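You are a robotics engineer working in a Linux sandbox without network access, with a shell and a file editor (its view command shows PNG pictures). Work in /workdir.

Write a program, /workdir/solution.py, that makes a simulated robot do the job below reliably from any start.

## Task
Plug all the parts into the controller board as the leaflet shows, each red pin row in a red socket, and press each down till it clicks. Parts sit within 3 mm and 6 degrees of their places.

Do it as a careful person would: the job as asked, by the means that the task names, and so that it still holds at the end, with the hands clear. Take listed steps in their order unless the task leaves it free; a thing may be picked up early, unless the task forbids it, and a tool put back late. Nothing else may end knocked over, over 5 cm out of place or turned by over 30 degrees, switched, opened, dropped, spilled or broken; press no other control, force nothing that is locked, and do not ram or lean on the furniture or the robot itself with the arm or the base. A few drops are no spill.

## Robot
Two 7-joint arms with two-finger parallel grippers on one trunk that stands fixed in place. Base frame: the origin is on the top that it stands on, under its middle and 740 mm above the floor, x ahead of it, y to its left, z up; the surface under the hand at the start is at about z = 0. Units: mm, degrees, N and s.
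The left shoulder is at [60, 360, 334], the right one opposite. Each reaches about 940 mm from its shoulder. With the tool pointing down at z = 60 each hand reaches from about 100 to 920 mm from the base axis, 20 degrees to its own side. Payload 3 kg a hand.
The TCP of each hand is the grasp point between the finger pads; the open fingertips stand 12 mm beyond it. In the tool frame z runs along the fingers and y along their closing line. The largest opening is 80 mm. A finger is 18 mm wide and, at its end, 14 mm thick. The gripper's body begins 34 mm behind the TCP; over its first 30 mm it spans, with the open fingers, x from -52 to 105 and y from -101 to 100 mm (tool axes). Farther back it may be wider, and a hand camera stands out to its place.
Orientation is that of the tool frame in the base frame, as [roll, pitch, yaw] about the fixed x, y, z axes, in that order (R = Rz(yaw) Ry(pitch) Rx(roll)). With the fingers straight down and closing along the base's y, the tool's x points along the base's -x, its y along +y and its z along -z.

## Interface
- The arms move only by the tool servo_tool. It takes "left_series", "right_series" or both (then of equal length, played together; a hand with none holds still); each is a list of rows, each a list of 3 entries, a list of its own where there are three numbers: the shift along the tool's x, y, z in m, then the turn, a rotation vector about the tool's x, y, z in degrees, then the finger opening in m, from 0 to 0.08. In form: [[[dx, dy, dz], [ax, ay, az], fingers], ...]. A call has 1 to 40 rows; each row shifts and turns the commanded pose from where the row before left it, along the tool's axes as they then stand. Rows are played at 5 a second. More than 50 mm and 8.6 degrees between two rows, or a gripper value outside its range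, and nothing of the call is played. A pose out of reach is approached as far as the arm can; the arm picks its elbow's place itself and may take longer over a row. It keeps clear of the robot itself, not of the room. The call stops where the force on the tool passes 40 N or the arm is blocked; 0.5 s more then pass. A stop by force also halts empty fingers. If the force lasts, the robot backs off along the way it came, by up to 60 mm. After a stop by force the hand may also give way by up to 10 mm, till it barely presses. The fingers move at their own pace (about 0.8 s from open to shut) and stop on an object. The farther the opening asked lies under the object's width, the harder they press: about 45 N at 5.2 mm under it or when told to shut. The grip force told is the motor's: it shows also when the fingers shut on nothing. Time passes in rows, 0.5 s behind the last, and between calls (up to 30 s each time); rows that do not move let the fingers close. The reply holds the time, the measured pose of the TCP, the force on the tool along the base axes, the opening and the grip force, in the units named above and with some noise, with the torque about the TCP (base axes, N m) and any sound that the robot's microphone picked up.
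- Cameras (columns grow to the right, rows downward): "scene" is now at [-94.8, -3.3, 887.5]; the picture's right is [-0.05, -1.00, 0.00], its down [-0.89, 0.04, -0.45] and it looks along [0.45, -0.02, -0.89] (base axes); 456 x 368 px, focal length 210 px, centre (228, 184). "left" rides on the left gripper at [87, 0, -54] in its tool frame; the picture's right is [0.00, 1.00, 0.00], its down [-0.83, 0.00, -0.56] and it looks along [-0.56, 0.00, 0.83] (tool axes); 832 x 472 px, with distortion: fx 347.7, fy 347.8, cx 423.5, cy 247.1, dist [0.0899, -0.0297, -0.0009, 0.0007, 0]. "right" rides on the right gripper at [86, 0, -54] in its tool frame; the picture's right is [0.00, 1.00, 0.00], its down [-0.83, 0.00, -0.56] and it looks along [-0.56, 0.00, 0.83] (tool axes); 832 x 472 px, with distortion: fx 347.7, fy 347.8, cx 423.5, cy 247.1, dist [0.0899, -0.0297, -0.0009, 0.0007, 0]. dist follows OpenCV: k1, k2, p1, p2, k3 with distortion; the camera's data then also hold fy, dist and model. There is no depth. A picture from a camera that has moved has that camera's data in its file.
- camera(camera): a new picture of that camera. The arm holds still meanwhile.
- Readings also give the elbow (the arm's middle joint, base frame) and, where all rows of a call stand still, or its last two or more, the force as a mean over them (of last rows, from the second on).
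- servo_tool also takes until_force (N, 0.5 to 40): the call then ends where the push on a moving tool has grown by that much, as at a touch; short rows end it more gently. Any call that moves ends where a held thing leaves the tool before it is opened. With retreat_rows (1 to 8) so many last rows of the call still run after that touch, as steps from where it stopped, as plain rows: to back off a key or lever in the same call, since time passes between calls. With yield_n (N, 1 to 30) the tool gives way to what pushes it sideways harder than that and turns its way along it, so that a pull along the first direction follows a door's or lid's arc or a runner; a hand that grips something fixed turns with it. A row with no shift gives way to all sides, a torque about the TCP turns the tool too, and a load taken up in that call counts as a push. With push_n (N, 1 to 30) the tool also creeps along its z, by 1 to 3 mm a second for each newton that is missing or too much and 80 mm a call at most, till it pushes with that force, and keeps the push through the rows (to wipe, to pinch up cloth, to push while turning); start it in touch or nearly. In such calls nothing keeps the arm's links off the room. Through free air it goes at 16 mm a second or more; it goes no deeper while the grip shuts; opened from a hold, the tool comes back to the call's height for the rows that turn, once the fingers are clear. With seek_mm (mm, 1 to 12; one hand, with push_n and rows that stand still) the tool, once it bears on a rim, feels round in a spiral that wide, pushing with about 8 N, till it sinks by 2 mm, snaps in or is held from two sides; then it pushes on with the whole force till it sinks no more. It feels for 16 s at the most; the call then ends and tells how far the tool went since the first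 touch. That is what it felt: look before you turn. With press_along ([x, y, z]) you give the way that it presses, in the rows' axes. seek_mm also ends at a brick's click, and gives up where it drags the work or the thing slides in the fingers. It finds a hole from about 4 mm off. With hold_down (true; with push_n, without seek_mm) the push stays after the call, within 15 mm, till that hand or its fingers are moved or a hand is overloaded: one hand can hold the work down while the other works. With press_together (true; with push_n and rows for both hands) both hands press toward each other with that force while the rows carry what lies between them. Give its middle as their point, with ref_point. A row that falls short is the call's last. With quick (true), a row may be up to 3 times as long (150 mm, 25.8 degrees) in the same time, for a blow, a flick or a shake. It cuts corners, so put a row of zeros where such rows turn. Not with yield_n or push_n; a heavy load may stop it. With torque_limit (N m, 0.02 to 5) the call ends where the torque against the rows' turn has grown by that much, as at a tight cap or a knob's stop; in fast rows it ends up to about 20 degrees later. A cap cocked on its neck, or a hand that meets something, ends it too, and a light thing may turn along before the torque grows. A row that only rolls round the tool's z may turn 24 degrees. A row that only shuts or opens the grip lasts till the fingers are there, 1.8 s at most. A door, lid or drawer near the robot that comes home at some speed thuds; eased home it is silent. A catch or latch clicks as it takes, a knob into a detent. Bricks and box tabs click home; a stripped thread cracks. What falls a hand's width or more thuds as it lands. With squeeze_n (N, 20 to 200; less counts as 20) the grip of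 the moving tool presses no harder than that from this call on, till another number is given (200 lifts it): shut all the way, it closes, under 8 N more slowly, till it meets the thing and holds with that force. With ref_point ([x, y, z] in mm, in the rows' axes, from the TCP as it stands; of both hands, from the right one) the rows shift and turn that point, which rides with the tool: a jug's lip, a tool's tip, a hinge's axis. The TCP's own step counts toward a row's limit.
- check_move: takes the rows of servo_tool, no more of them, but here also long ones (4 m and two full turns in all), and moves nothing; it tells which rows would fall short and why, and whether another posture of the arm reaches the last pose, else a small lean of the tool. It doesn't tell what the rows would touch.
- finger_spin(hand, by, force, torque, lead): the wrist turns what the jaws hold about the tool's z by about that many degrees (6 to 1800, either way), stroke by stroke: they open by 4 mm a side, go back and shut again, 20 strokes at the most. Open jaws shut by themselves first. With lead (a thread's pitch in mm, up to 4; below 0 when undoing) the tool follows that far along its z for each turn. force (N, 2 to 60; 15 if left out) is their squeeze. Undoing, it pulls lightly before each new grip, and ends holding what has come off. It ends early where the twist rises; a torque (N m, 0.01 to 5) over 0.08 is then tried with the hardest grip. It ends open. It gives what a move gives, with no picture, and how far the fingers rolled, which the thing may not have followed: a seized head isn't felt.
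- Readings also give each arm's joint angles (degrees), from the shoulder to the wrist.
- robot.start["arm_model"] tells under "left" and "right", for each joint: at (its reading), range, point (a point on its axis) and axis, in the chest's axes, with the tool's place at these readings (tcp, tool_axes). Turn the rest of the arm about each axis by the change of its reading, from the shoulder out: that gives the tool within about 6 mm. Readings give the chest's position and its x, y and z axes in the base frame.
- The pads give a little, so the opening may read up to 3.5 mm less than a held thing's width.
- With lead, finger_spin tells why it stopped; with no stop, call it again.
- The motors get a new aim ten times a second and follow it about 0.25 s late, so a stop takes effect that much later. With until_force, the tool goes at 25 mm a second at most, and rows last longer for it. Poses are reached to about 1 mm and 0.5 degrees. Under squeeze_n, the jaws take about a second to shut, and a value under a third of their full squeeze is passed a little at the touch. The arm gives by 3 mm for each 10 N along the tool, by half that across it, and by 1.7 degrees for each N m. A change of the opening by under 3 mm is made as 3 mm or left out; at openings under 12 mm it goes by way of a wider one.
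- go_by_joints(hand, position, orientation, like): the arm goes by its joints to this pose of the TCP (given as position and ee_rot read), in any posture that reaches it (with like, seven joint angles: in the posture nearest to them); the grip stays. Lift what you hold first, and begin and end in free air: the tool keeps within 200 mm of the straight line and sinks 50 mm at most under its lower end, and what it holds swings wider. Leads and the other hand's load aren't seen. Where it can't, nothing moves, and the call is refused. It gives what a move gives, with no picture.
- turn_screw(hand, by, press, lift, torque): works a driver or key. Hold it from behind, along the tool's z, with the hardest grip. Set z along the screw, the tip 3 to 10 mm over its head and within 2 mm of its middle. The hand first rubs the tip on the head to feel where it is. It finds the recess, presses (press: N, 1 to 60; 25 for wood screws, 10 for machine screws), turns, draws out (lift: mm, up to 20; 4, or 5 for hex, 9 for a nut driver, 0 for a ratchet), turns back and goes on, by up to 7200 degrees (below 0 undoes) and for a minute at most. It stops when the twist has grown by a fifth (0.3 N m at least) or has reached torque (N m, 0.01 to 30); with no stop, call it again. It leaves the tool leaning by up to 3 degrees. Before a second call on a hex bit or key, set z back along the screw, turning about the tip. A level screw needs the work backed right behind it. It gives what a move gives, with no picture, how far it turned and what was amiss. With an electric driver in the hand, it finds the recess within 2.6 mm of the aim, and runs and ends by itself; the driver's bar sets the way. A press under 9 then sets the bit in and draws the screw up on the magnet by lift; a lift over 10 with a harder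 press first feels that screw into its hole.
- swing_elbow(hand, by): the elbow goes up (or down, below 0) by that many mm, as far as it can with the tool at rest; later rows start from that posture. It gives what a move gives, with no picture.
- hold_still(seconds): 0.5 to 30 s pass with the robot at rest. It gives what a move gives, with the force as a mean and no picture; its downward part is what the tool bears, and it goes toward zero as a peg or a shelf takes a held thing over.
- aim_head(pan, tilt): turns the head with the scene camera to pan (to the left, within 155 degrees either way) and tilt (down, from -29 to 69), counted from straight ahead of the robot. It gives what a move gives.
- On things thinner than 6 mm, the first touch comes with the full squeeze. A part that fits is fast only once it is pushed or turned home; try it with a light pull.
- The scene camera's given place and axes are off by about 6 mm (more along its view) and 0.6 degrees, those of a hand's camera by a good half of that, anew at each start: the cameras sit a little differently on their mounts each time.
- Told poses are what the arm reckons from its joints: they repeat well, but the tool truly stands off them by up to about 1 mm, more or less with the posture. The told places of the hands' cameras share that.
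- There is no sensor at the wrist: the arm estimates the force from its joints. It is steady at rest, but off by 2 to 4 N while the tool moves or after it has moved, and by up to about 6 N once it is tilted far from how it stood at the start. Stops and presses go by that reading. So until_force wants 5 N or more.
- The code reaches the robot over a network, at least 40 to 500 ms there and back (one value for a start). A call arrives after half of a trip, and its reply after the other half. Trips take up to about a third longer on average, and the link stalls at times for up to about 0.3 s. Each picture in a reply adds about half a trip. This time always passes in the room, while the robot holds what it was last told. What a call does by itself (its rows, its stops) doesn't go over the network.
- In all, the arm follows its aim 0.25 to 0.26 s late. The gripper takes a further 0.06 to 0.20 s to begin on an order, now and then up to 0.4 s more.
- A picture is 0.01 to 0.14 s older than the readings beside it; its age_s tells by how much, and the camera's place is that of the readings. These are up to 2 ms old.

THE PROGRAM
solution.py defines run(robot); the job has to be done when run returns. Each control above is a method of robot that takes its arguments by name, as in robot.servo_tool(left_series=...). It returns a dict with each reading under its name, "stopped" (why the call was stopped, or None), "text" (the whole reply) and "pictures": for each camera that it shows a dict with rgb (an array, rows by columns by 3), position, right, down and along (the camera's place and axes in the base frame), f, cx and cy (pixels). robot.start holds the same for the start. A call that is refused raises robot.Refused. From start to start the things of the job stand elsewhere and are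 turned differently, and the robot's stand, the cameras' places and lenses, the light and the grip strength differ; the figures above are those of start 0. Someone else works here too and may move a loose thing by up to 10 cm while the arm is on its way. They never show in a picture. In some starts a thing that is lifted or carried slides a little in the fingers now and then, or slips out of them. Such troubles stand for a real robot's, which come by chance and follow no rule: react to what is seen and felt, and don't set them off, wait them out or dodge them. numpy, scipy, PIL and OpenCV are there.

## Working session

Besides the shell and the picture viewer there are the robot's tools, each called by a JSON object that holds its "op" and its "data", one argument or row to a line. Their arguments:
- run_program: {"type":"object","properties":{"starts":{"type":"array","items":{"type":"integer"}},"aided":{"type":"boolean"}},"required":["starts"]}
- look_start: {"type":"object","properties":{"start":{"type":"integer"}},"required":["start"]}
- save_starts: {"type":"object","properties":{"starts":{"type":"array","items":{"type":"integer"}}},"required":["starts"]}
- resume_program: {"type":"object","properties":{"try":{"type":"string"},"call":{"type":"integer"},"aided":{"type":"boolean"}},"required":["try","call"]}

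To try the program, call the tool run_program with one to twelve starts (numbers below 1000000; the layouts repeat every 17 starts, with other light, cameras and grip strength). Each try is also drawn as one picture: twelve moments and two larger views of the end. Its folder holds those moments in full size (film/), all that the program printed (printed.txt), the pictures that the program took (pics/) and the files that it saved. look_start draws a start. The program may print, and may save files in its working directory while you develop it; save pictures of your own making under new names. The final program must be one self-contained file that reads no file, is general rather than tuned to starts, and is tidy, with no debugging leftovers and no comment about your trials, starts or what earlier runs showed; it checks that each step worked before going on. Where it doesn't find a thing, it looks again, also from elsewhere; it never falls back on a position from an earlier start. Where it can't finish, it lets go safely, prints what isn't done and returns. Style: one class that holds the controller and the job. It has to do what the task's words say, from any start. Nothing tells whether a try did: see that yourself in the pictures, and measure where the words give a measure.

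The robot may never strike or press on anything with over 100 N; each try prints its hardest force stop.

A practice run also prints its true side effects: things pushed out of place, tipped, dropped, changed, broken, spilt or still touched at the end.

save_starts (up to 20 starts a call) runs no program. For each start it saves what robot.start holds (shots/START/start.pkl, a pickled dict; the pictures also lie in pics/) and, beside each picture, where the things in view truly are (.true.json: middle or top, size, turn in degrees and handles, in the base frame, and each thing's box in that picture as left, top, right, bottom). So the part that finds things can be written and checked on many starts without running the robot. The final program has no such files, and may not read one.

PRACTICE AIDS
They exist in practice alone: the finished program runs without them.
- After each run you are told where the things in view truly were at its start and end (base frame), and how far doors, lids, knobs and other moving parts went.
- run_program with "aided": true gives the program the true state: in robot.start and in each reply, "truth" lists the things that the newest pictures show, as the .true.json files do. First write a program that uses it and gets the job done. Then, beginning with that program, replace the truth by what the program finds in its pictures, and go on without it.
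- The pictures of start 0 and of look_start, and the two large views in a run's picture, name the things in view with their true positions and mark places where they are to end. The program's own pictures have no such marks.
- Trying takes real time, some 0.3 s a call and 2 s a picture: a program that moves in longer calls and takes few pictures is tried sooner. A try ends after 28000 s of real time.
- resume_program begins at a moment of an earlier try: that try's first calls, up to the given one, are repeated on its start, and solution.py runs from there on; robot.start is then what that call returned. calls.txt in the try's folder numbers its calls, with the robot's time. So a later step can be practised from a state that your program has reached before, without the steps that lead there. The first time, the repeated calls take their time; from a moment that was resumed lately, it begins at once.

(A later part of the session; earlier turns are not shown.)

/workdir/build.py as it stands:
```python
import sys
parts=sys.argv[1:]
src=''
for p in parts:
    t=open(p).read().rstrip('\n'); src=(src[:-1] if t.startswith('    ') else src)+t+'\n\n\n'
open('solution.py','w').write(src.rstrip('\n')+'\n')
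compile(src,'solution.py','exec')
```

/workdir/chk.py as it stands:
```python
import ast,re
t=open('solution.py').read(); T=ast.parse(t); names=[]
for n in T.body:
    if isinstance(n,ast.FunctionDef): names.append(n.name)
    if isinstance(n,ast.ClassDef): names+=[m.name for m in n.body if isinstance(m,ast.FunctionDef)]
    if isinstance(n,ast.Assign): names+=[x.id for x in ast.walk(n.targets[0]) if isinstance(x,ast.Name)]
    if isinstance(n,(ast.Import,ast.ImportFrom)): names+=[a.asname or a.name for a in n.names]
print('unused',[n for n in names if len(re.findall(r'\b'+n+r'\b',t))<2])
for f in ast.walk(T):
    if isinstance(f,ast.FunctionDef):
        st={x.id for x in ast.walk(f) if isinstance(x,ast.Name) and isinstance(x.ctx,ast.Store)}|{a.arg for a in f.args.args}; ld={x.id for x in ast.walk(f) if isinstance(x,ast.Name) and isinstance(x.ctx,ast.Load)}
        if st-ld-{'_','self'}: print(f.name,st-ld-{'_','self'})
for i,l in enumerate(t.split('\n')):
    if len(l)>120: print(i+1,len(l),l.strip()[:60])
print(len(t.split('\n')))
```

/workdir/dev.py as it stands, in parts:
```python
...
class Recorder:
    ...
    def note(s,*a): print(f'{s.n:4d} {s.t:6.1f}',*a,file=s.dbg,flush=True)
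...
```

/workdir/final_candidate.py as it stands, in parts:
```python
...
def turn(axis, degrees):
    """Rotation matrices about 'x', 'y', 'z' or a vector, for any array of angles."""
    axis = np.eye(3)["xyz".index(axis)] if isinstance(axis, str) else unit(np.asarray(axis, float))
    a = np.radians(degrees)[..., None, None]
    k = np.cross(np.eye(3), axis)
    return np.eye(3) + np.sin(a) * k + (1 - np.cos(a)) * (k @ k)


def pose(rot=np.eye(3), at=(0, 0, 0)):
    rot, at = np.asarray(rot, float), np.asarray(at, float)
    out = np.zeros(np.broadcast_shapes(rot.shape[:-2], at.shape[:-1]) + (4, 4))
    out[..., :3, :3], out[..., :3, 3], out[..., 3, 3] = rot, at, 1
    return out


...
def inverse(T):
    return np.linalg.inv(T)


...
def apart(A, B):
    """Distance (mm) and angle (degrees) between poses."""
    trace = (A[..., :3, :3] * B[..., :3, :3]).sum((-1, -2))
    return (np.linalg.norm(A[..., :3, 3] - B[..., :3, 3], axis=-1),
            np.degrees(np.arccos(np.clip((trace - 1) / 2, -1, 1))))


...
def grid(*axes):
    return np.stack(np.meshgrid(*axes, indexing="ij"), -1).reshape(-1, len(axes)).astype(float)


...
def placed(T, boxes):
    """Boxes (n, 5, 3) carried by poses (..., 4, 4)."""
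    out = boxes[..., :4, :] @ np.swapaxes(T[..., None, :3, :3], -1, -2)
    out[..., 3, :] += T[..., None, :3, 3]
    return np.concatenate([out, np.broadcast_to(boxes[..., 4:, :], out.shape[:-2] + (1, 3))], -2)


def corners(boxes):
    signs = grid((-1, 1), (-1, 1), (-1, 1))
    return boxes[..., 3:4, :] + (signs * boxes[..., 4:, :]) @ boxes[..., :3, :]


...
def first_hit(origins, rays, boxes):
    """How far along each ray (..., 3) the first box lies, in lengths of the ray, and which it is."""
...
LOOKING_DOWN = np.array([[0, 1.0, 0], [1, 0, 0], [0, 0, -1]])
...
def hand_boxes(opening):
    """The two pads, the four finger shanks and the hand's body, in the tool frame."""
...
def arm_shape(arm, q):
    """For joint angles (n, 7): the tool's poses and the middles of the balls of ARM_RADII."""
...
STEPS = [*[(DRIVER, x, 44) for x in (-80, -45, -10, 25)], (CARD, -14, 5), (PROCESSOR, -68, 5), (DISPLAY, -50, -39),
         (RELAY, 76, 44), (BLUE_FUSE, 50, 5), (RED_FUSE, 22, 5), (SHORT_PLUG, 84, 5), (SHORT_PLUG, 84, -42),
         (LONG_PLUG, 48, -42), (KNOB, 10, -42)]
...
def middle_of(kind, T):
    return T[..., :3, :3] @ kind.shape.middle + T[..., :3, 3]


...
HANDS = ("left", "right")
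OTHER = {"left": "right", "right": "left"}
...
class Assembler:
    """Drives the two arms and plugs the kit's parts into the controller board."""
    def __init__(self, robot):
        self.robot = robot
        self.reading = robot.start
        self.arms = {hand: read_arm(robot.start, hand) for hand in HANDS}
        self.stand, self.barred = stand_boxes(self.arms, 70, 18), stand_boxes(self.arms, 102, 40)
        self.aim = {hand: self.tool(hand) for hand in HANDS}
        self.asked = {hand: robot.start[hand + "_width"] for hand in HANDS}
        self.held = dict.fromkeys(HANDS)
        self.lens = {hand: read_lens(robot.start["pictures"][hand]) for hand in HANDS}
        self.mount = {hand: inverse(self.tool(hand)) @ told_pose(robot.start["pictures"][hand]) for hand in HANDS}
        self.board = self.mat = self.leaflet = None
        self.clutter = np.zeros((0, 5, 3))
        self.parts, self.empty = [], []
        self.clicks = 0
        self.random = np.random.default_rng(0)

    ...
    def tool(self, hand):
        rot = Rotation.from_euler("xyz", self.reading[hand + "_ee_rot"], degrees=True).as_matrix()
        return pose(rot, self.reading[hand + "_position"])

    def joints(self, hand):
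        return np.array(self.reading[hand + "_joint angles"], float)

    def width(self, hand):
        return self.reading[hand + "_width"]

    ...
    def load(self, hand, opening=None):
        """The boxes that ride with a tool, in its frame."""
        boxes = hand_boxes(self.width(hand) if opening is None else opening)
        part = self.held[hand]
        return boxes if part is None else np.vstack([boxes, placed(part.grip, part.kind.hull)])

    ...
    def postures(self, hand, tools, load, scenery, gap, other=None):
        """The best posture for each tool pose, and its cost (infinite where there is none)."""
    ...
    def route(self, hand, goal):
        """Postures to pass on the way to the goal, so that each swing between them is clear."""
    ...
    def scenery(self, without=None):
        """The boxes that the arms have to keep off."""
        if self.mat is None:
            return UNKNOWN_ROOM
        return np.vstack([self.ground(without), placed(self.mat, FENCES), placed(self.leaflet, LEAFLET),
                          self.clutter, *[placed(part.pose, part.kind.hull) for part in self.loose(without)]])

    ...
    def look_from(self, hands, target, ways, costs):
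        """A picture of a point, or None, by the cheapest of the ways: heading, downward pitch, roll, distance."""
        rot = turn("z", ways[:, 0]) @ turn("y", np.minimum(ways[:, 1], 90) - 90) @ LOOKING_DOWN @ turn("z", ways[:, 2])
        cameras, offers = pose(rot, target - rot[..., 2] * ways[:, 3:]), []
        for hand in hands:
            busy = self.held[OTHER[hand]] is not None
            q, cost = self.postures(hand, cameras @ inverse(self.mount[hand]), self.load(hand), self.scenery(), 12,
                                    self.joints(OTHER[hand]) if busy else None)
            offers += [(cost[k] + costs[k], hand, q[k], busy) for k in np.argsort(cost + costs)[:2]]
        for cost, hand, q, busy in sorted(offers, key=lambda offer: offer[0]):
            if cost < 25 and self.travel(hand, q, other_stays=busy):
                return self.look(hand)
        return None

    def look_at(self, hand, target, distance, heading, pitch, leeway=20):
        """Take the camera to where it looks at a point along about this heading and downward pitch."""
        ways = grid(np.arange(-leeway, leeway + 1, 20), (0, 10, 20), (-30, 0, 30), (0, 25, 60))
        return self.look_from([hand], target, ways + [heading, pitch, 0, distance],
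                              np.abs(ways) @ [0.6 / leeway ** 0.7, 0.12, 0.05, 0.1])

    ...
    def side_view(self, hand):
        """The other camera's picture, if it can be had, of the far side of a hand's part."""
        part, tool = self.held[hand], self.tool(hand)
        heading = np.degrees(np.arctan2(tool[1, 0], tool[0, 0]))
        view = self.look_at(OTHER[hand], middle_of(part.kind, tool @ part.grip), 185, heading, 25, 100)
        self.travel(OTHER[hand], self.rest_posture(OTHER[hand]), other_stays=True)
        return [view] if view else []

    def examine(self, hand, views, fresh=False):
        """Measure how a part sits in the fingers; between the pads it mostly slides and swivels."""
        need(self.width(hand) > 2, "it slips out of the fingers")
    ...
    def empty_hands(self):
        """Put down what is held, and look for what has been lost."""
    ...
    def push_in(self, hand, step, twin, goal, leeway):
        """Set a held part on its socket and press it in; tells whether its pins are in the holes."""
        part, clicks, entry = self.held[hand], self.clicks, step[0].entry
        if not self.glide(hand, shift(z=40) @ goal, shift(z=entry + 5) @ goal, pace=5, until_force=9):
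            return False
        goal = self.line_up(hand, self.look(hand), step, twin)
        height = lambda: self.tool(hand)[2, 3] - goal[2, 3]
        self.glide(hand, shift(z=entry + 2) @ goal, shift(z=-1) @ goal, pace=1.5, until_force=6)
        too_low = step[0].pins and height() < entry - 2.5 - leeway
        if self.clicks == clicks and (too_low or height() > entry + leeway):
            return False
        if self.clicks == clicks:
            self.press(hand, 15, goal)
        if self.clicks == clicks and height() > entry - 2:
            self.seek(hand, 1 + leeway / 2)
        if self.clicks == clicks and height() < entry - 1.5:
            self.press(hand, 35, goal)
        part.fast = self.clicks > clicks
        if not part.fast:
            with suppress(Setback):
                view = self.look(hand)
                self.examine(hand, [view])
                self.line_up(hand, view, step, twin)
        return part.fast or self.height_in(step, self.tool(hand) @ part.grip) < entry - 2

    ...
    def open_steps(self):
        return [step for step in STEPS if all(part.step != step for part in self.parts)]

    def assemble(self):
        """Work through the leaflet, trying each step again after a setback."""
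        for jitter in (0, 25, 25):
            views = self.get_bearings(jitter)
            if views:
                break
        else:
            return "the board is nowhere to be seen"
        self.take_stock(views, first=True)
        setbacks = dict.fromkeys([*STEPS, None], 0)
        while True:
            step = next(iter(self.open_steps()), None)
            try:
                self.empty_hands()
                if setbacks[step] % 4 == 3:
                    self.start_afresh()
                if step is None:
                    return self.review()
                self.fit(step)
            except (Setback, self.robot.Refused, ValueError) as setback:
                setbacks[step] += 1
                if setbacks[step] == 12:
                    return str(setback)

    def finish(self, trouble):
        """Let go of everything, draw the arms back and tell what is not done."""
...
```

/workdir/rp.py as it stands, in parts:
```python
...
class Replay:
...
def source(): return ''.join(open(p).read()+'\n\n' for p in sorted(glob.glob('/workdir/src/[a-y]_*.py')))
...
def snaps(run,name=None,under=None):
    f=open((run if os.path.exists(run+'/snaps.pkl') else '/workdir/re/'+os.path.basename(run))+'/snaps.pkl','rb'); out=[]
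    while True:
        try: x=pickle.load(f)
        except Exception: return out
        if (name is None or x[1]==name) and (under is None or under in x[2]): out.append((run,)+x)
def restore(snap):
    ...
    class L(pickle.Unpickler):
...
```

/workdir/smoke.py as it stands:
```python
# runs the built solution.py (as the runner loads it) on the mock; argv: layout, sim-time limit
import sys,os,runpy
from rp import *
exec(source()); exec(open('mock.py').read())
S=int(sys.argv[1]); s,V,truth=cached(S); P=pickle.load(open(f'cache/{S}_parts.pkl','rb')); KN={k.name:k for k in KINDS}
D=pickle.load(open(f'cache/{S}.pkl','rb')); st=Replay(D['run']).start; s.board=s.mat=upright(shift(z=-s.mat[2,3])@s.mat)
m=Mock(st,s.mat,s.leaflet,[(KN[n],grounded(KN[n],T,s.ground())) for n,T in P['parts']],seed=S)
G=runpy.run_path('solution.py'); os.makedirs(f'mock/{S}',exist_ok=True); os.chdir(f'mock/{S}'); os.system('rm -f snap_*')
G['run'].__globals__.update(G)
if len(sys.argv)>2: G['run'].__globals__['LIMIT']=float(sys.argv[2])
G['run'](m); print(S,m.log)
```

```bash
cd /workdir; for r in 020 021 023; do echo $r $(cat runs/${r}_start*/dbg.txt | grep -c 'side_view.*\[\]') $(cat runs/${r}_start*/dbg.txt | grep -c 'side_view.*view\]'); done; grep -h -B1 'side_view.*\[\]' runs/023_start*/dbg.txt runs/020_start*/dbg.txt | grep look_at | cut -c1-110; echo; grep -c 'push_in False' runs/02[03]_start*/dbg.txt | tr '\n' ' ' | sed 's/runs.//g; s/.dbg.txt//g'; cat rp.py | head -60
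```

```text
020 15 35
021 7 34
023 11 28
 515  940.3     look_at left [292.9, 189.2, 80.0] 185 179.30 25 100 -> None (0.5)
 890 1645.0      look_at left [290.2, 91.2, 80.7] 185 89.90 25 100 -> None (0.6)
 933 1716.8     look_at left [244.3, -52.4, 86.8] 185 90.60 25 100 -> None (0.6)
 937 1726.6      look_at left [289.6, 129.6, 85.5] 185 90.00 25 100 -> None (0.6)
 546  987.8     look_at left [489.3, -200.5, 62.5] 185 152.10 25 100 -> None (0.3)
 929 1688.5     look_at right [246.8, -251.2, 86.1] 185 -90.30 25 100 -> None (0.3)
 933 1696.7      look_at right [291.0, -69.4, 86.1] 185 -90.90 25 100 -> None (0.5)
 153  284.8     look_at left [376.0, 84.6, 82.0] 185 90.30 25 100 -> None (0.5)
 165  302.5     look_at left [376.2, 84.4, 81.9] 185 90.30 25 100 -> None (0.5)
 344  546.9      look_at left [377.5, 15.6, 83.0] 185 1.00 25 100 -> None (4.8)
 892 1579.8     look_at right [246.1, -350.6, 86.9] 185 -179.60 25 100 -> None (0.4)
  60  126.8     look_at right [211.3, 376.8, 66.8] 185 -120.70 25 100 -> None (0.2)
 921 1455.1     look_at right [194.0, -151.3, 86.2] 185 -89.70 25 100 -> None (0.4)
 925 1461.6      look_at right [240.0, 29.5, 85.9] 185 -90.30 25 100 -> None (0.5)
 943 1482.1       look_at right [239.6, 30.3, 40.7] 185 -90.30 25 100 -> None (0.5)
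 795 1472.4      look_at right [337.1, -144.0, 80.4] 185 0.60 25 100 -> None (0.4)
 431  735.5     look_at left [416.2, -149.9, 88.1] 185 -0.50 25 100 -> None (0.4)
 878 1533.7      look_at right [336.3, -244.2, 80.2] 185 0.70 25 100 -> None (0.3)
1079 1900.8     look_at right [245.9, -352.4, 86.3] 185 0.80 25 100 -> None (0.1)
1178 2080.2      look_at right [289.7, -171.2, 84.8] 185 -90.40 25 100 -> None (0.3)
1201 2107.8       look_at right [291.2, -172.5, 35.2] 185 -90.90 25 100 -> None (0.4)
 340  572.5       look_at left [337.4, 54.2, 31.7] 185 90.90 25 100 -> None (0.5)
 698 1138.2      look_at left [338.0, -44.4, 80.9] 185 1.20 25 100 -> None (6.1)
  88  191.6      look_at left [377.2, 120.4, 82.5] 185 -0.40 25 100 -> None (4.9)
 459  852.9     look_at left [193.8, 218.1, 70.2] 185 179.50 25 100 -> None (0.3)
 654 1230.0      look_at left [292.0, 94.0, 86.1] 185 -1.30 25 100 -> None (0.4)

020_start61:0 020_start62:0 020_start63:1 020_start64:0 020_start65:0 020_start66:0 020_start67:0 020_start68:0 023_start63:0 023_start70:0 023_start77:1 023_start78:2 023_start79:0 023_start80:0 023_start81:2 023_start82:0 023_start83:0 # replay helpers: load(src) gives the solution's namespace; Replay feeds recorded replies
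import pickle,glob,sys,os,numpy as np,cv2
cv2.setNumThreads(1)
def calls(run):
    f=open(run+'/calls.pkl','rb'); out=[]
    while True:
        try: out.append(pickle.load(f))
        except Exception: return out
_files={}
def picfile(run,n,c):
    if n==0: return f'{run}/pics/000_{c}.png'
    if run not in _files:
        F=sorted([f for f in glob.glob(run+'/pics/*.png') if not os.path.basename(f).startswith('000')],key=lambda f:int(os.path.basename(f).split('_')[0]))
        N=[k for k,x in enumerate(calls(run)) if x[0]=='camera']; _files[run]=dict(zip(N,F[-len(N):]))
    return _files[run][n]
def with_rgb(run,n,r):
    r=dict(r); r['pictures']={c:{**p,'rgb':cv2.imread(picfile(run,n,c))[...,::-1].copy()} for c,p in r.get('pictures',{}).items()}
    return r
class Replay:
    class Refused(Exception): pass
    class Done(Exception): pass
    def __init__(s,run,n=0,stop=10**9):
        s.run=os.path.abspath(run); s.C=calls(run); s.n=n; s.stop=stop; s.start=with_rgb(s.run,0,s.C[0][2])
    def __getattr__(s,name):
        def call(**kw):
            s.n+=1
            if s.n>=min(len(s.C),s.stop+1): raise s.Done()
            nm,k,r=s.C[s.n]
            if nm!=name: raise s.Done(f'diverged at {s.n}: {nm} vs {name}')
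            if isinstance(r,str): raise s.Refused(r)
            return with_rgb(s.run,s.n,r)
        return call
def mont(ims,n):
    ims=list(ims)
    while len(ims)%n: ims.append(ims[0]*0)
    return np.vstack([np.hstack(ims[i:i+n]) for i in range(0,len(ims),n)])
def source(): return ''.join(open(p).read()+'\n\n' for p in sorted(glob.glob('/workdir/src/[a-y]_*.py')))
def view_at(s,R,n):
    "the view of picture call n for assembler s"
    k=n
    while 'left_position' not in R.C[k][2]: k-=1
    s.reading=R.C[k][2]; R.n=n-1; s.robot=R
    return s.look(R.C[n][1]['camera'])
def show(v,shape,T,around,size=200,edges=True,border=3):
    g=sys.modules['__main__'].__dict__; cut,corners,placed,draw=(g[k] for k in('cut','corners','placed','draw'))
    p=cut(v,corners(placed(T,shape.boxes)),border,around,fine=4)
    if p is None: return np.zeros((size,size,3),np.uint8)
    d,f=draw(p,placed(T,shape.boxes)); lab=np.where((f>=0)&(d<p.hidden),shape.group[f//3]*3+f%3+1,0).astype(np.float32)
    n=max(p.image.shape[:2]); z=size/n; im=cv2.resize(p.image,None,fx=z,fy=z,interpolation=cv2.INTER_CUBIC); lab=cv2.resize(lab,im.shape[1::-1],interpolation=cv2.INTER_NEAREST)
    e=(np.diff(lab,axis=0)[:,1:]!=0)|(np.diff(lab,axis=1)[1:]!=0); w=im[:-1,:-1]
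    if edges: w[e]=w[e]*.5+np.array([0,.5,.5])
    out=np.zeros((size,size,3),np.float32); out[:im.shape[0],:im.shape[1]]=im[::-1,::-1][:size,:size]
    return (np.clip(out,0,1)**.75*255).astype(np.uint8)[...,::-1].copy()
def cached(S):
    g=sys.modules['__main__'].__dict__; D=pickle.load(open(f'/workdir/cache/{S}.pkl','rb')); R=Replay('/workdir/'+D['run']); s=g['Assembler'](R); vars(s).update(D['state'])
    for h in s.lens: s.lens[h].light=D['light'][h]
    for v in D['views']: v.image=v.image.astype(np.float32)/255; v.lens=s.lens[v.hand]
    return s,D['views'],D['truth']
import io,functools
@functools.lru_cache(64)
```

```bash
cd /workdir; sed -n 60,100p rp.py; cat t66.py | head -30
```

```text
@functools.lru_cache(64)
def _img(run,n,h): return cv2.imread(picfile(run,n,h))[...,::-1].astype(np.float32)/255
_R={}
def snaps(run,name=None,under=None):
    f=open((run if os.path.exists(run+'/snaps.pkl') else '/workdir/re/'+os.path.basename(run))+'/snaps.pkl','rb'); out=[]
    while True:
        try: x=pickle.load(f)
        except Exception: return out
        if (name is None or x[1]==name) and (under is None or under in x[2]): out.append((run,)+x)
def restore(snap):
    "assembler, args, kwargs at a snapshot"
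    g=sys.modules['__main__'].__dict__; run,n,name,stack,data=snap
    if run not in _R: R=Replay(run); _R[run]=(R,g['Assembler'](R))
    R,s0=_R[run]; s=object.__new__(g['Assembler']); vars(s).update(vars(s0)); R.n=n
    class L(pickle.Unpickler):
        def persistent_load(_,i):
            if i=='Record': return g['Record']
            if isinstance(i,str): return next(k for k in g['KINDS'] if k.name==i)
            return g['Record'](n=i[1],hand=i[2],pose=np.array(i[3]),tool=np.array(i[4]),robot=g['shaped'](np.array(i[5])),lens=s.lens[i[2]],image=_img(R.run,i[1],i[2]))
    state,light,a,k=L(io.BytesIO(data)).load(); vars(s).update(state)
    for h in light: s.lens[h].light=light[h]
    return s,a,k
from rp import *
import time
exec(source())
np.set_printoptions(suppress=True,precision=1)
class Stop(Exception): pass
for a_ in sys.argv[1:]:
    S,n=a_.split(':')
    x=[x for x in snaps('runs/'+S,'choose_grip') if x[1]==int(n)][0]
    s,a,k=restore(x); part=a[0]; t0=time.time(); B=inverse(s.board)
    def touch(tools,costs,opening):
        L=sys._getframe(1).f_locals; c=np.min([0.2*s.stances(h, shift(z=40) @ tools, tools, hand_boxes(opening))[1] for h in HANDS],0); j=(c+costs).argmin()
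        P=carry(B,corners(placed(tools[j],hand_boxes(80)[:2])).reshape(-1,3))
        print(S[-2:],n,'at',carry(B,middle_of(part.kind,part.pose)),'costs',costs[[0,5,20]],'took %.1f+%.1f'%(costs[j],c[j]),'way',B[:3,:3]@L['ways'][j],'tip',P[P[:,2].argmin()],'z',(B@tools[j])[:3,2],'y',(B@tools[j])[:3,1],round(time.time()-t0,1)); raise Stop
    s.touch=touch
    try: s.nudge(part)
    except Stop: pass
    except Setback as e: print(e)
```

```bash
cd /workdir; export OMP_NUM_THREADS=1 OPENBLAS_NUM_THREADS=1; cat > t69.py <<'E'
from rp import *
import re,time
exec(source())
np.set_printoptions(suppress=True,precision=1)
for run in sorted(glob.glob('runs/023_start*')+glob.glob('runs/020_start*')):
    ns=[int(l.split()[0]) for l in open(run+'/dbg.txt') if 'side_view' in l and '[]' in l]
    SN=[x for x in snaps(run,'measure')] if ns else []
    for n in ns:
        x=[x for x in SN if x[1]<=n][-1]
        s,a,k=restore(x); hand=[h for h in HANDS if s.held[h]][0]; part=s.held[hand]; tool=s.tool(hand); o=OTHER[hand]
        heading=np.degrees(np.arctan2(tool[1,0],tool[0,0])); target=middle_of(part.kind,tool@part.grip)
        res=[]
        for name,ways in (('old',grid(np.arange(-100,101,20),(0,10,20),(-30,0,30),(0,25,60))),('wide',grid(np.arange(-140,141,20),(0,10,20),(-30,0,30),(0,25,60))),('roll',grid(np.arange(-100,101,20),(-10,5,20),range(-135,181,45),(0,60))),('far',grid(np.arange(-100,101,20),(-10,0,10,20),(-60,-30,0,30,60),(110,)))):
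            costs=np.abs(ways)@[0.6/100**.7,.12,.05 if name!='roll' else .01,.1 if name!='far' else .05]; w=ways+[heading,25,0,185]
            rot = turn("z", w[:, 0]) @ turn("y", np.minimum(w[:, 1], 90) - 90) @ LOOKING_DOWN @ turn("z", w[:, 2])
            cams=pose(rot, target - rot[..., 2] * w[:, 3:])
            q,c=s.postures(o,cams@inverse(s.mount[o]),s.load(o),s.scenery(),12,s.joints(hand)); j=(c+costs).argmin()
            res.append(f'{name}:{np.isfinite(c).sum()}'+(f' {ways[j].astype(int).tolist()} c{(c+costs)[j]:.0f}' if np.isfinite(c[j]) else ''))
        print(run[-2:],n,hand[0],part.kind.name[:6],target.round(),int(heading),' | '.join(res))
E
timeout 550 python3 t69.py
```

```text
61 61 l steppe [211. 377.  67.] -120 old:0 | wide:0 | roll:13 [-100, -10, -45, 0] c9 | far:7 [-80, -10, 0, 110] c12
61 922 l knob [ 194. -151.   86.] -89 old:0 | wide:4 [-140, 0, 30, 60] c13 | roll:14 [-100, 5, -90, 0] c6 | far:32 [-100, 0, 0, 110] c12
61 926 l knob [240.  30.  86.] -90 old:0 | wide:7 [-140, 0, 0, 60] c12 | roll:7 [-80, -10, 45, 60] c12 | far:21 [-60, 0, 0, 110] c11
61 944 l knob [240.  30.  41.] -90 old:0 | wide:4 [-140, 0, 30, 60] c13 | roll:3 [-80, -10, 0, 60] c13 | far:6 [-100, 0, 0, 110] c11
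62 796 l short  [ 337. -144.   80.] 0 old:1 [60, 0, 30, 60] c35 | wide:7 [140, 0, 30, 60] c12 | roll:18 [100, 5, 90, 0] c5 | far:24 [100, 0, 0, 110] c9
64 432 r relay [ 416. -150.   88.] 0 old:0 | wide:3 [-120, 0, 30, 60] c13 | roll:24 [-40, 20, 135, 0] c9 | far:48 [-80, 0, 0, 110] c9
65 879 l short  [ 336. -244.   80.] 0 old:0 | wide:6 [120, 0, 30, 60] c13 | roll:21 [100, 5, 90, 0] c5 | far:33 [100, 0, 0, 110] c11
65 1079 l knob [ 246. -352.   86.] 0 old:0 | wide:0 | roll:10 [80, 5, 90, 60] c12 | far:20 [100, 0, 0, 110] c11
65 1179 l knob [ 290. -171.   85.] -90 old:0 | wide:3 [-140, 0, 0, 60] c13 | roll:6 [0, 5, 135, 60] c12 | far:19 [-80, 0, 0, 110] c11
65 1202 l knob [ 291. -172.   35.] -90 old:0 | wide:3 [-140, 0, 0, 60] c13 | roll:4 [-80, -10, 0, 60] c13 | far:12 [-80, 0, 0, 110] c11
66 341 r card r [337.  54.  32.] 90 old:0 | wide:17 [140, 0, 0, 25] c7 | roll:1 [100, 20, 90, 60] c16 | far:12 [100, 10, 0, 110] c11
66 699 r short  [338. -44.  81.] 1 old:3 [-40, 0, 0, 60] c13 | wide:7 [-40, 0, 0, 60] c13 | roll:29 [-20, 20, -135, 0] c13 | far:46 [-100, 0, 0, 110] c12
67 88 r steppe [377. 120.  82.] 0 old:1 [-40, 0, 0, 60] c19 | wide:5 [-140, 0, 0, 60] c15 | roll:23 [-20, 20, 135, 0] c12 | far:37 [-100, 0, 0, 110] c13
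67 460 r displa [194. 218.  70.] 179 old:0 | wide:0 | roll:15 [0, 5, 135, 60] c10 | far:31 [40, 0, 0, 110] c9
68 655 r displa [292.  94.  86.] -1 old:1 [-60, 0, -30, 60] c28 | wide:5 [-140, 0, 0, 60] c10 | roll:15 [-100, 5, -90, 0] c5 | far:18 [-100, 0, -30, 110] c10
77 516 r displa [293. 189.  80.] 179 old:0 | wide:0 | roll:27 [40, 20, 180, 0] c8 | far:56 [0, 0, 0, 110] c7
77 891 r long t [290.  91.  81.] 89 old:0 | wide:8 [140, 0, 0, 60] c11 | roll:8 [100, 5, 90, 0] c8 | far:20 [80, 0, 0, 110] c10
77 934 r knob [244. -52.  87.] 90 old:0 | wide:8 [140, 0, 0, 60] c11 | roll:10 [80, -10, 0, 60] c11 | far:28 [80, 0, 0, 110] c9
77 938 r knob [290. 130.  85.] 89 old:0 | wide:2 [140, 0, 0, 60] c10 | roll:10 [80, -10, 0, 60] c11 | far:16 [80, 0, 0, 110] c9
79 547 r blue f [ 489. -200.   63.] 152 old:0 | wide:0 | roll:0 | far:4 [100, 0, 30, 110] c13
79 930 l knob [ 247. -251.   86.] -90 old:0 | wide:10 [-120, 0, 0, 60] c10 | roll:10 [-100, 5, -90, 0] c9 | far:27 [-100, 0, 0, 110] c9
79 934 l knob [291. -69.  86.] -90 old:0 | wide:6 [-140, 0, 0, 60] c10 | roll:4 [-80, -10, 0, 60] c11 | far:18 [-80, 0, 0, 110] c9
81 153 r steppe [376.  85.  82.] 90 old:0 | wide:11 [140, 0, 0, 60] c12 | roll:9 [-60, 5, 135, 0] c7 | far:1 [100, 10, 0, 110] c10
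81 165 r steppe [376.  84.  82.] 90 old:0 | wide:11 [140, 0, 0, 60] c12 | roll:9 [-60, 5, 135, 0] c7 | far:1 [100, 10, 0, 110] c10
81 345 r steppe [378.  16.  83.] 1 old:3 [-60, 0, 0, 60] c13 | wide:6 [-140, 0, 0, 60] c12 | roll:26 [20, 5, 135, 0] c6 | far:43 [-100, 0, 0, 110] c10
82 893 l knob [ 246. -351.   87.] -179 old:0 | wide:0 | roll:30 [-60, 5, 135, 0] c5 | far:58 [-40, 0, 0, 110] c9
```

```bash
cd /workdir; export OMP_NUM_THREADS=1 OPENBLAS_NUM_THREADS=1; grep -n "look_at(" src/*.py | cut -c1-150; cat > /tmp/e.py <<'E'
import sys; sys.path.insert(0,'/workdir'); from ed import *
sub('i','''        part, tool = self.held[hand], self.tool(hand)
        heading = np.degrees(np.arctan2(tool[1, 0], tool[0, 0]))
        view = self.look_at(OTHER[hand], middle_of(part.kind, tool @ part.grip), 185, heading, 25, 100)
''','''        part, tool = self.held[hand], self.tool(hand)
        spot, points = middle_of(part.kind, tool @ part.grip), corners(placed(tool @ part.grip, part.kind.hull))
        offsets = grid(range(-100, 101, 20), (-5, 5, 20), range(-135, 181, 45), (0, 50, 110))
        ways = offsets + [np.degrees(np.arctan2(tool[1, 0], tool[0, 0])), 25, 0, 185]
        eyes = (spot - (turn("z", ways[:, 0]) @ turn("y", ways[:, 1]))[..., 0] * ways[:, 3:])[:, None]
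        hidden = first_hit(eyes, points.reshape(-1, 3) - eyes, placed(tool, hand_boxes(self.width(hand))))[0] < 0.97
        view = self.look_from([OTHER[hand]], spot, ways, np.abs(offsets) @ [0.02, 0.1, 0.02, 0.07] + 9 * hidden.mean(1))
''')
sub('j','''        with suppress(Setback):
            self.empty_hands()
        for hand in HANDS * 2:''','''        with suppress(*self.troubles):
            self.empty_hands()
        for hand in HANDS * 2:''')
sub('j','''            except (Setback, self.robot.Refused, ValueError) as setback:''','''            except self.troubles as setback:''')
sub('f','''        self.reading = robot.start
''','''        self.reading = robot.start
        self.troubles = (Setback, robot.Refused, ValueError)
''')
E
python3 /tmp/e.py; cat > t70.py <<'E'
from rp import *
import re,time
exec(source())
np.set_printoptions(suppress=True,precision=1)
class Stop(Exception): pass
for run in sorted(glob.glob('runs/023_start*')):
    ns=[(int(l.split()[0]),'[]' in l) for l in open(run+'/dbg.txt') if 'side_view' in l]
    SN=[x for x in snaps(run,'measure')] if ns else []
    for n,none in ns:
        x=[x for x in SN if x[1]<=n][-1]
        s,a,k=restore(x); hs=[h for h in HANDS if s.held[h]]
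        if not hs: continue
        hand=hs[0]; part=s.held[hand]; t0=time.process_time()
        def travel(o,q,other_stays=False):
            F=sys._getframe(1); L=F.f_locals; M=F.f_back.f_locals
            if 'cameras' not in L: return True
            cam=arm_shape(s.arms[o],q[None])[0][0]@s.mount[o]; j=(apart(L['cameras'],cam)[0]+apart(L['cameras'],cam)[1]).argmin()
            ok=s.route(o,q) is not None
            print(run[-2:],n,'NONE' if none else '    ',part.kind.name[:6],M['offsets'][j].astype(int).tolist(),'c%.0f hid%.2f min%.2f'%(L['cost'],M['hidden'][j].mean(),M['hidden'].mean(1).min()),ok,'%.1fs'%(time.process_time()-t0))
            if ok: raise Stop
            return False
        s.travel=travel
        try: s.side_view(hand); print(run[-2:],n,'no view')
        except Stop: pass
E
timeout 550 python3 t70.py
```

```text
src/g_look.py:75:    def look_at(self, hand, target, distance, heading, pitch, leeway=20):
src/g_look.py:140:            view = self.look_at(hand, carry(self.board, PCB * UP), 230, heading * SIDE[hand], pitch)
src/g_look.py:169:        views = [self.look_at(hand, carry(self.mat, (x, y, MAT)), 280, heading, 85, 40) for x, y, heading in places]
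src/g_look.py:179:            overviews += [self.look_at(hand, np.array([x, y * SIDE[hand], 0]), 480, 0, 85) for hand in HANDS]
src/i_handle.py:184:        view = self.look_at(OTHER[hand], middle_of(part.kind, tool @ part.grip), 185, heading, 25, 100)
70 133      relay [-20, -5, 0, 50] c7 hid0.04 min0.04 True 1.3s
77 186      steppe [-100, -5, -45, 50] c15 hid0.59 min0.00 True 0.2s
77 410      proces [0, 5, -90, 0] c4 hid0.00 min0.00 True 1.9s
77 474      displa [40, -5, -90, 50] c9 hid0.06 min0.02 False 2.9s
77 474      displa [60, -5, -90, 50] c9 hid0.02 min0.02 True 3.7s
77 507      displa [40, -5, 0, 110] c11 hid0.04 min0.02 True 1.6s
77 516 NONE displa [40, -5, -45, 50] c8 hid0.15 min0.04 True 1.5s
77 621      blue f [20, -5, 0, 0] c4 hid0.12 min0.04 True 1.2s
77 685      red fu [-20, -5, 0, 0] c4 hid0.12 min0.00 True 1.2s
77 891 NONE long t [80, -5, 0, 110] c12 hid0.06 min0.06 True 1.5s
77 934 NONE knob [40, -5, 90, 50] c15 hid0.25 min0.25 True 1.5s
77 938 NONE knob [0, 5, -135, 50] c12 hid0.25 min0.12 False 2.8s
77 938 NONE knob [-20, 5, 180, 50] c14 hid0.25 min0.12 False 4.3s
77 938 no view
78 88      steppe [0, 5, -90, 0] c5 hid0.16 min0.03 True 1.2s
78 104      steppe [-20, -5, 0, 50] c6 hid0.06 min0.06 True 1.2s
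78 137      steppe [-20, -5, 0, 50] c6 hid0.03 min0.03 True 1.2s
78 936      knob [0, -5, 90, 0] c6 hid0.25 min0.25 True 0.9s
79 547 NONE blue f [100, 5, 45, 110] c24 hid1.00 min0.08 True 0.6s
79 930 NONE knob [-100, 5, -90, 0] c14 hid0.50 min0.25 True 1.3s
79 934 NONE knob [0, -5, 90, 50] c12 hid0.25 min0.25 False 2.5s
79 934 NONE knob [-60, -5, 0, 110] c14 hid0.38 min0.25 True 2.5s
80 73      steppe [0, -5, 0, 0] c4 hid0.06 min0.06 True 1.1s
80 164      steppe [-20, 5, 0, 50] c8 hid0.12 min0.00 True 0.7s
80 315      steppe [-40, 5, 0, 50] c8 hid0.16 min0.00 True 0.7s
80 860      long t [0, 5, 90, 0] c6 hid0.25 min0.12 True 1.2s
80 903      knob [0, -5, 90, 0] c6 hid0.25 min0.25 True 0.9s
81 86      steppe [0, 5, 90, 0] c6 hid0.19 min0.03 True 1.2s
81 153 NONE steppe [0, -5, -90, 50] c11 hid0.19 min0.09 False 2.4s
81 153 NONE steppe [-60, 5, 135, 0] c11 hid0.41 min0.09 False 4.8s
81 153 no view
81 165 NONE steppe [0, -5, -90, 50] c11 hid0.19 min0.09 False 2.5s
81 165 NONE steppe [-60, 5, 135, 0] c11 hid0.41 min0.09 False 4.9s
81 165 no view
81 345 NONE steppe [20, 5, 135, 0] c8 hid0.09 min0.03 False 2.7s
81 345 NONE steppe [20, -5, 90, 50] c9 hid0.03 min0.03 False 3.9s
81 345 no view
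81 789      short  [-40, -5, -90, 0] c10 hid0.00 min0.00 False 2.2s
81 789      short  [-40, 5, -135, 0] c12 hid0.06 min0.00 True 3.1s
81 886      knob [0, -5, 90, 0] c6 hid0.25 min0.25 True 1.0s
82 562      blue f [20, -5, 0, 0] c3 hid0.12 min0.00 True 1.0s
82 717      short  [0, -5, 0, 50] c6 hid0.12 min0.12 True 1.4s
82 744      short  [-40, -5, 0, 50] c12 hid0.62 min0.12 True 1.4s
82 893 NONE knob [0, -5, -90, 50] c9 hid0.00 min0.00 True 1.3s
82 935      knob [0, 5, 90, 0] c5 hid0.12 min0.12 True 0.9s
83 89      steppe [40, -5, 0, 50] c7 hid0.09 min0.03 True 1.4s
83 204      steppe [0, 5, 0, 50] c6 hid0.00 min0.00 True 0.8s
83 231      steppe [-20, -5, 0, 50] c7 hid0.03 min0.03 True 1.3s
83 352      card r [0, 5, -90, 0] c7 hid0.10 min0.00 True 1.2s
83 900      knob [0, -5, 90, 0] c6 hid0.25 min0.25 True 1.0s
```

```bash
cd /workdir; export OMP_NUM_THREADS=1 OPENBLAS_NUM_THREADS=1; cat > /tmp/e.py <<'E'
import sys; sys.path.insert(0,'/workdir'); from ed import *
sub('i','''(-5, 5, 20), range(-135, 181, 45), (0, 50, 110))''','''(0, 10, 20), range(-135, 181, 45), (0, 25, 60, 110))''')
sub('i','''        view = self.look_from([OTHER[hand]], spot, ways, np.abs(offsets) @ [0.02, 0.1, 0.02, 0.07] + 9 * hidden.mean(1))
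''','''        costs = np.abs(offsets) @ [0.024, 0.12, 0.045, 0.07] + 22 * hidden.mean(1) ** 2
        view = self.look_from([OTHER[hand]], spot, ways, costs)
''')
sub('g','''np.argsort(cost + costs)[:2]]''','''np.argsort(cost + costs)[:4 // len(hands)]]''')
E
python3 /tmp/e.py; timeout 550 python3 t70.py
```

```text
70 133      relay [-40, 0, 0, 60] c7 hid0.04 min0.04 True 1.8s
77 186      steppe [-100, 20, -135, 0] c22 hid0.53 min0.31 True 0.3s
77 410      proces [0, 0, -90, 0] c6 hid0.00 min0.00 True 2.4s
77 474      displa [40, 0, -45, 60] c10 hid0.12 min0.04 True 2.2s
77 507      displa [40, 0, 0, 110] c11 hid0.06 min0.02 True 2.2s
77 516 NONE displa [40, 0, -45, 60] c9 hid0.19 min0.04 True 2.0s
77 621      blue f [40, 0, 0, 25] c4 hid0.12 min0.12 True 1.5s
77 685      red fu [-20, 0, 0, 25] c4 hid0.12 min0.00 True 1.5s
77 891 NONE long t [80, 0, 0, 110] c12 hid0.12 min0.06 True 2.1s
77 934 NONE knob [40, 0, 90, 60] c16 hid0.25 min0.25 True 2.4s
77 938 NONE knob [-20, 10, 180, 0] c15 hid0.25 min0.12 False 3.7s
77 938 NONE knob [-40, 10, 135, 25] c16 hid0.25 min0.12 False 6.1s
77 938 NONE knob [0, 0, -90, 110] c16 hid0.25 min0.12 False 7.2s
77 938 NONE knob [80, 0, 0, 110] c16 hid0.50 min0.12 True 7.2s
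78 88      steppe [0, 0, -45, 25] c5 hid0.12 min0.06 True 1.6s
78 104      steppe [-40, 0, 0, 60] c6 hid0.09 min0.09 True 1.6s
78 137      steppe [0, 0, -90, 0] c6 hid0.06 min0.03 True 1.6s
78 936      knob [20, 0, 90, 25] c9 hid0.25 min0.25 True 1.2s
79 547 no view
79 930 NONE knob [-100, 0, -90, 0] c17 hid0.50 min0.25 True 1.8s
79 934 NONE knob [40, 0, -135, 25] c15 hid0.25 min0.25 False 3.8s
79 934 NONE knob [-80, 0, 0, 110] c17 hid0.50 min0.25 True 3.8s
80 73      steppe [20, 0, 0, 25] c4 hid0.12 min0.09 True 1.6s
80 164      steppe [-40, 0, 0, 25] c5 hid0.12 min0.00 True 0.9s
80 315      steppe [-40, 0, 0, 25] c5 hid0.16 min0.00 True 1.0s
80 860      long t [20, 0, 0, 25] c5 hid0.19 min0.19 True 1.6s
80 903      knob [20, 0, 45, 25] c7 hid0.25 min0.25 True 1.1s
81 86      steppe [20, 0, 0, 25] c4 hid0.06 min0.06 True 1.5s
81 153 NONE steppe [-20, 10, -135, 0] c12 hid0.25 min0.09 False 3.4s
81 153 NONE steppe [-20, 10, -135, 25] c13 hid0.25 min0.09 False 6.0s
81 153 NONE steppe [-40, 10, 135, 0] c14 hid0.25 min0.09 False 7.9s
81 153 NONE steppe [-40, 0, 135, 60] c15 hid0.09 min0.09 False 10.0s
81 153 no view
81 165 NONE steppe [-20, 10, -135, 0] c12 hid0.25 min0.09 False 3.5s
81 165 NONE steppe [-20, 10, -135, 25] c13 hid0.25 min0.09 False 6.2s
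81 165 NONE steppe [-40, 10, 135, 0] c14 hid0.25 min0.09 False 8.0s
81 165 NONE steppe [-40, 0, 135, 60] c15 hid0.09 min0.09 False 10.0s
81 165 no view
81 345 NONE steppe [20, 0, 135, 25] c11 hid0.06 min0.06 False 3.0s
81 345 NONE steppe [20, 0, 90, 60] c12 hid0.06 min0.06 False 4.3s
81 345 NONE steppe [20, 10, 135, 0] c12 hid0.19 min0.06 False 5.5s
81 345 NONE steppe [20, 10, 135, 25] c13 hid0.19 min0.06 False 7.3s
81 345 no view
81 789      short  [-60, 0, 0, 60] c12 hid0.06 min0.00 False 2.9s
81 789      short  [-40, 0, 0, 60] c13 hid0.00 min0.00 False 4.5s
81 789      short  [-80, 0, -90, 60] c15 hid0.25 min0.00 True 4.5s
81 886      knob [0, 0, 90, 0] c7 hid0.25 min0.25 True 1.1s
82 562      blue f [20, 0, 0, 25] c4 hid0.12 min0.00 True 1.2s
82 717      short  [0, 0, 0, 60] c6 hid0.19 min0.12 True 1.8s
82 744      short  [-20, 0, 0, 60] c9 hid0.38 min0.25 True 1.8s
82 893 NONE knob [-40, 0, 0, 110] c13 hid0.25 min0.25 True 1.7s
82 935      knob [0, 0, 90, 0] c6 hid0.12 min0.12 True 1.1s
83 89      steppe [20, 0, 0, 60] c6 hid0.06 min0.06 True 1.8s
83 204      steppe [0, 0, 0, 25] c4 hid0.00 min0.00 True 1.1s
83 231      steppe [-20, 0, 0, 60] c6 hid0.06 min0.06 True 1.8s
83 352      card r [-40, 0, 0, 60] c7 hid0.12 min0.03 True 1.4s
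83 900      knob [0, 0, 90, 0] c7 hid0.25 min0.25 True 1.2s
```

```bash
cd /workdir; export OMP_NUM_THREADS=1 OPENBLAS_NUM_THREADS=1; cat src/c_colours.py | cut -c1-125 | head -60; grep -n -e '#' -e '"""' src/d_vision.py src/e_grips.py | cut -d: -f3- | cut -c1-125; python3 build.py src/*.py; python3 chk.py
```

```text
# ---------------------------------------------------------------------------------------------
# Colours, and the things of the job as sets of coloured boxes
# ---------------------------------------------------------------------------------------------
# Red, green and blue in even light; gloss; spread of the shading and of the tint; share of side faces
COLOURS = dict(
    table=(190, 169, 134, 0.06, 0.08, 0.007, 0.05), mat=(92, 129, 168, 0.06, 0.08, 0.007, 0.07),
    foam=(207, 162, 171, 0.07, 0.08, 0.007, 0.07), pcb=(27, 104, 61, 0.26, 0.12, 0.024, 0.12),
    ply=(178, 165, 125, 0.17, 0.1, 0.01, 0.15), green=(75, 170, 100, 0.26, 0.12, 0.02, 0.33),
    red=(194, 47, 37, 0.27, 0.1, 0.065, 0.45), blue=(55, 123, 227, 0.28, 0.1, 0.016, 0.25),
    navy=(54, 92, 171, 0.29, 0.12, 0.015, 0.37), purple=(113, 74, 154, 0.26, 0.1, 0.03, 0.4),
    yellow=(221, 186, 46, 0.28, 0.11, 0.014, 0.2), gold=(162, 126, 56, 0.3, 0.14, 0.05, 0.25),
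    black=(54, 55, 55, 0.2, 0.17, 0.048, 0.25), slate=(121, 124, 129, 0.28, 0.14, 0.012, 0.4),
    metal=(172, 178, 184, 0.41, 0.23, 0.018, 0.27), white=(238, 236, 233, 0.28, 0.11, 0.01, 0.45),
    mauve=(90, 76, 87, 0.06, 0.2, 0.045, 0))
COLOUR = {name: k for k, name in enumerate([*COLOURS, "any", "foreign"])}
ANY = COLOUR["any"]
FLANKS = np.array([COLOUR[dict(mat="slate", foam="mauve").get(name, name)] for name in COLOUR])
PAINTS = np.array(list(COLOURS.values()), np.float32)[:, :3] / 255
TONE_BINS = (90, 72, 28)
TONE_STEP = np.array([0.03, 0.03, 0.15], np.float32)


def tone_bins(rgb):
    """Each pixel's cell in a table over two measures of tint and one of brightness."""
    grey = np.maximum(rgb.mean(-1, keepdims=True), 0)
    tint = rgb @ np.array([[0.7071, 0.4082], [-0.7071, 0.4082], [0, -0.8165]], np.float32) / (grey + 0.04)
    cells = (np.concatenate([tint + 1.2, np.log(grey + 0.02) + 3.6], -1) / TONE_STEP).astype(int)
    return np.ravel_multi_index(np.moveaxis(cells, -1, 0), TONE_BINS, mode="clip")


@cache
def likeness_table():
    """How likely each colour is to show each tone. Unlike the ground, things on it may be in shade or tinted."""
    random, count, rows = np.random.default_rng(0), 200000, []
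    for paint, (*_, gloss, shading, stray, sides) in zip(PAINTS, COLOURS.values()):
        draws, ground, raised = random.random((5, count, 1)), PAINTS[random.integers(0, 4, count)], len(rows) > 2
        side, shade = draws[0] < sides, draws[1] < 0.15 * raised
        tint = (ground / ground.mean(1, keepdims=True)) ** (side * draws[2] * raised)
        light = np.exp(shading * random.laplace(size=(count, 1)) - side * draws[3] - 1.5 * shade * draws[4]
                       + stray * random.laplace(size=(count, 3)))
        rgb = (paint ** 2.2 + gloss ** 2.2 * random.exponential(size=(count, 1)) ** 1.5) ** (1 / 2.2) * light * tint
        rgb += (rgb - rgb.mean(1, keepdims=True)) * random.normal(0, 0.1 * raised, (count, 1))
        counts = np.bincount(tone_bins(rgb), minlength=np.prod(TONE_BINS)).reshape(TONE_BINS)
        rows.append(gaussian_filter(counts / (count * TONE_STEP.prod()), 0.5 + 8 * stray, output=np.float32).ravel())
    return np.log(np.array(rows + [np.max(rows, 0) / 2, np.ones_like(rows[0])]) + np.float32(0.005))


# Heights over the table
MAT, FOAM, PCB, SEAT, SHAFT = 10.0, 19.0, 23.6, 32.0, 43.4


def row(count, pitch=2.54):
    return (np.arange(count) - (count - 1) / 2) * pitch


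def shaped(boxes, colour=ANY, group=None):
    points = corners(boxes).reshape(-1, 3)
    palette, tint = np.unique(np.broadcast_to(colour, len(boxes)), return_inverse=True)
    return Record(boxes=boxes, colour=palette[tint], palette=palette, tint=tint, glimpses={},
                  group=np.arange(len(boxes)) if group is None else group,
# ---------------------------------------------------------------------------------------------
# Seeing: a shape is drawn as a camera would see it and moved until drawing and picture agree
# ---------------------------------------------------------------------------------------------
    """A camera's matrix, its distortion and the ray of each of its pixels."""
    """Pixels (..., 2) of points in the base frame."""
    """The image's local mean over the weighted pixels."""
    """A piece of a picture, with `fine` rays to a pixel's side and the known things `around` drawn into it."""
    """The piece of a picture that shows some points and a border (mm) round them, or None."""
    """The depth along each ray and the face that it meets: 3 x the box's index + the axis, or -1."""
    """Draw a shape with each kind of face in the colour that the picture shows there."""
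    """The normal equations for a small move of the shape in its own frame."""
    """Refine a shape's pose by its edges; mm and degrees tell how far off the expected pose may be."""
    """The patch's picture with the light's tint and the shadows taken out, as told by the ground."""
    """For each of the colours and each pixel, how much likelier that colour is than what should be there."""
    """Evenly spread points of a shape as it looks along one of WAYS: places, colours, area of each."""
    """For each of the poses T, the points of the shape that the camera sees, their colours and area."""
    """The rows and columns of points in a patch, and which of the points are in sight."""
    """A quick score for each of many poses: the evidence under the shape's points, times their area."""
    """Improve each of the poses by ever smaller random steps along and about the axes; the best come first."""
    """The first few of a part's poses that differ from all before them."""
    """A pose's full score, the mean evidence on the shape, the share of it in sight, and the spill round it."""
    """How much of the pictures' edges a drawing of the shape accounts for: in contrast times mm, and as a share."""
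    """The poses T with the shape moved about its own middle."""
    """The poses in which a part can lie on a level floor at height 0, with its middle over the origin."""
    """The height of the ground under points (..., 2)."""
    """The pose raised or lowered a little, so that the part just rests on the ground."""
# How far off a pose may be, in mm and in degrees
    """Fit a part's edges. The lead is the evidence that its red row is on the side taken, not the other."""
    """Whether a fit rests on the part's edges, or on its colours where the picture shows hardly any."""
    """Of a part's poses that look the same, the nearest to an earlier one."""
    """A fit, or the same with the pins on another side of the body if that explains more of the edges."""
    """The likeliest poses of a part that lies flat near a spot, or is stuck upright into the foam."""
    """The likeliest poses, however turned, of a part whose middle lies near one of the given points."""
    """The best of the found poses, by the pictures and by whether the ground would carry the part so."""
    """The likeliest pose of a part that lies near a spot."""
# ---------------------------------------------------------------------------------------------
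# Choosing grips. Seven numbers make a grip: which pair of the part's faces, the angle of approach,
# the fingertips' place on the face, the air on each side of it, and two angles of skew.
# ---------------------------------------------------------------------------------------------
    """The pairs of opposite faces that the fingers can close on, from either side."""
    """What it costs to leave only such gaps (mm)."""
    """The room that a hand takes as it comes in open and then shuts."""
    """Grips (n, 7) as poses of the tool in the part's frame, with a cost for how poorly they hold."""
    """A cost plus that of the obstacles round the tools. Callers raise these a little, as floors may be close."""
    """The cost of grips for anything more than putting a part somewhere else."""
    """The cost of grips for lifting a part that lies at T, with the wrist well away from the arms' columns."""
    """The cost of grips for pressing a part into the best of its seats."""
    """The cost of having both grips on a part at once."""
    """A few hundred grips of all sorts that the list of costs allows."""
    """Chains of grips, each passed on to the next and each judged by its list of costs; the best come first."""
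unused ['run']
2231
```

```bash
cd /workdir; export OMP_NUM_THREADS=1 OPENBLAS_NUM_THREADS=1; cp solution.py final_candidate.py; cp -r src src24; cat > e12.py <<'E'
LIMIT,GIVEUP=3000,12
class Nat(Assembler):
    def fit(s,step):
        if s.reading['time']>LIMIT: raise TimeoutError('dev limit')
        s.robot.note('FIT',STEPS.index(step),step[0].name)
        s.robot.count[step]=s.robot.count.get(step,0)+1
        try: return Assembler.fit(s,step)
        except ValueError: traceback.print_exc(file=s.robot.dbg); print('VALUEERROR'); raise
def run(robot):
    R=Recorder(robot); R.count={}; s=Nat(R)
    try: s.finish(s.assemble())
    except Exception: traceback.print_exc(file=R.dbg); R.dbg.flush(); print(traceback.format_exc()[-60:])
    print(round(s.reading['time']),s.clicks,round(time.process_time()),[STEPS.index(x) for x in Assembler.open_steps(s)],list(R.count.values()))
E
python3 build.py src/[a-y]_*.py dev.py e12.py; timeout 500 python3 smoke.py 27 300 2>&1 | tail -3 | cut -c1-300; grep -c side_view mock/27/dbg.txt
```

```text
2 0 1 [0, 1, 2, 3, 4, 5, 6, 7, 8, 9, 10, 11, 12, 13] []
27 []
0
```

```bash
cd /workdir; tail -12 mock/27/dbg.txt | cut -c1-200
```

```text
  File "solution.py", line 1400, in look_at
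    return self.look_from([hand], target, ways + [heading, pitch, 0, distance],
           ~~~~~~~~~~~~~~^^^^^^^^^^^^^^^^^^^^^^^^^^^^^^^^^^^^^^^^^^^^^^^^^^^^^^
                          np.abs(ways) @ [0.6 / leeway ** 0.7, 0.12, 0.05, 0.1])
                          ^^^^^^^^^^^^^^^^^^^^^^^^^^^^^^^^^^^^^^^^^^^^^^^^^^^^^^
  File "solution.py", line 1393, in look_from
    if cost < 25 and self.travel(hand, q, other_stays=busy):
                     ~~~~~~~~~~~^^^^^^^^^^^^^^^^^^^^^^^^^^^
  File "solution.py", line 2275, in g
    fh=io.BytesIO(); sv=Saver(fh); sv.lens=s.lens; sv.dump(({k_:(v if k_!='reading' else {**v,'pictures':{}}) for k_,v in vars(s).items() if k_ not in('robot','lens','views')},{h:s.lens[h].light for h
                                                   ~~~~~~~^^^^^^^^^^^^^^^^^^^^^^^^^^^^^^^^^^^^^^^^^^^^^^^^^^^^^^^^^^^^^^^^^^^^^^^^^^^^^^^^^^^^^^^^^^^^^^^^^^^^^^^^^^^^^^^^^^^^^^^^^^^^^^^^^^^^^^^^^^^^^^
_pickle.PicklingError: Can't pickle <class '<run_path>.Setback'>: import of module '<run_path>' failed
```

```bash
cd /workdir; export OMP_NUM_THREADS=1 OPENBLAS_NUM_THREADS=1; sed -i "s/k_ not in('robot','lens','views')/k_ not in('robot','lens','views','troubles')/" dev.py; python3 build.py src/[a-y]_*.py dev.py e12.py; timeout 560 python3 smoke.py 27 330 2>&1 | tail -3 | cut -c1-300; grep side_view mock/27/dbg.txt
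```

```text
346 4 184 [4, 5, 6, 7, 8, 9, 10, 11, 12, 13] [1, 1, 1, 1]
27 [('snap', 'stepper driver', np.float64(0.1), 0, 92), ('snap', 'stepper driver', np.float64(0.1), 0, 173), ('snap', 'stepper driver', np.float64(0.1), 0, 253), ('snap', 'stepper driver', np.float64(0.2), 0, 340)]
```

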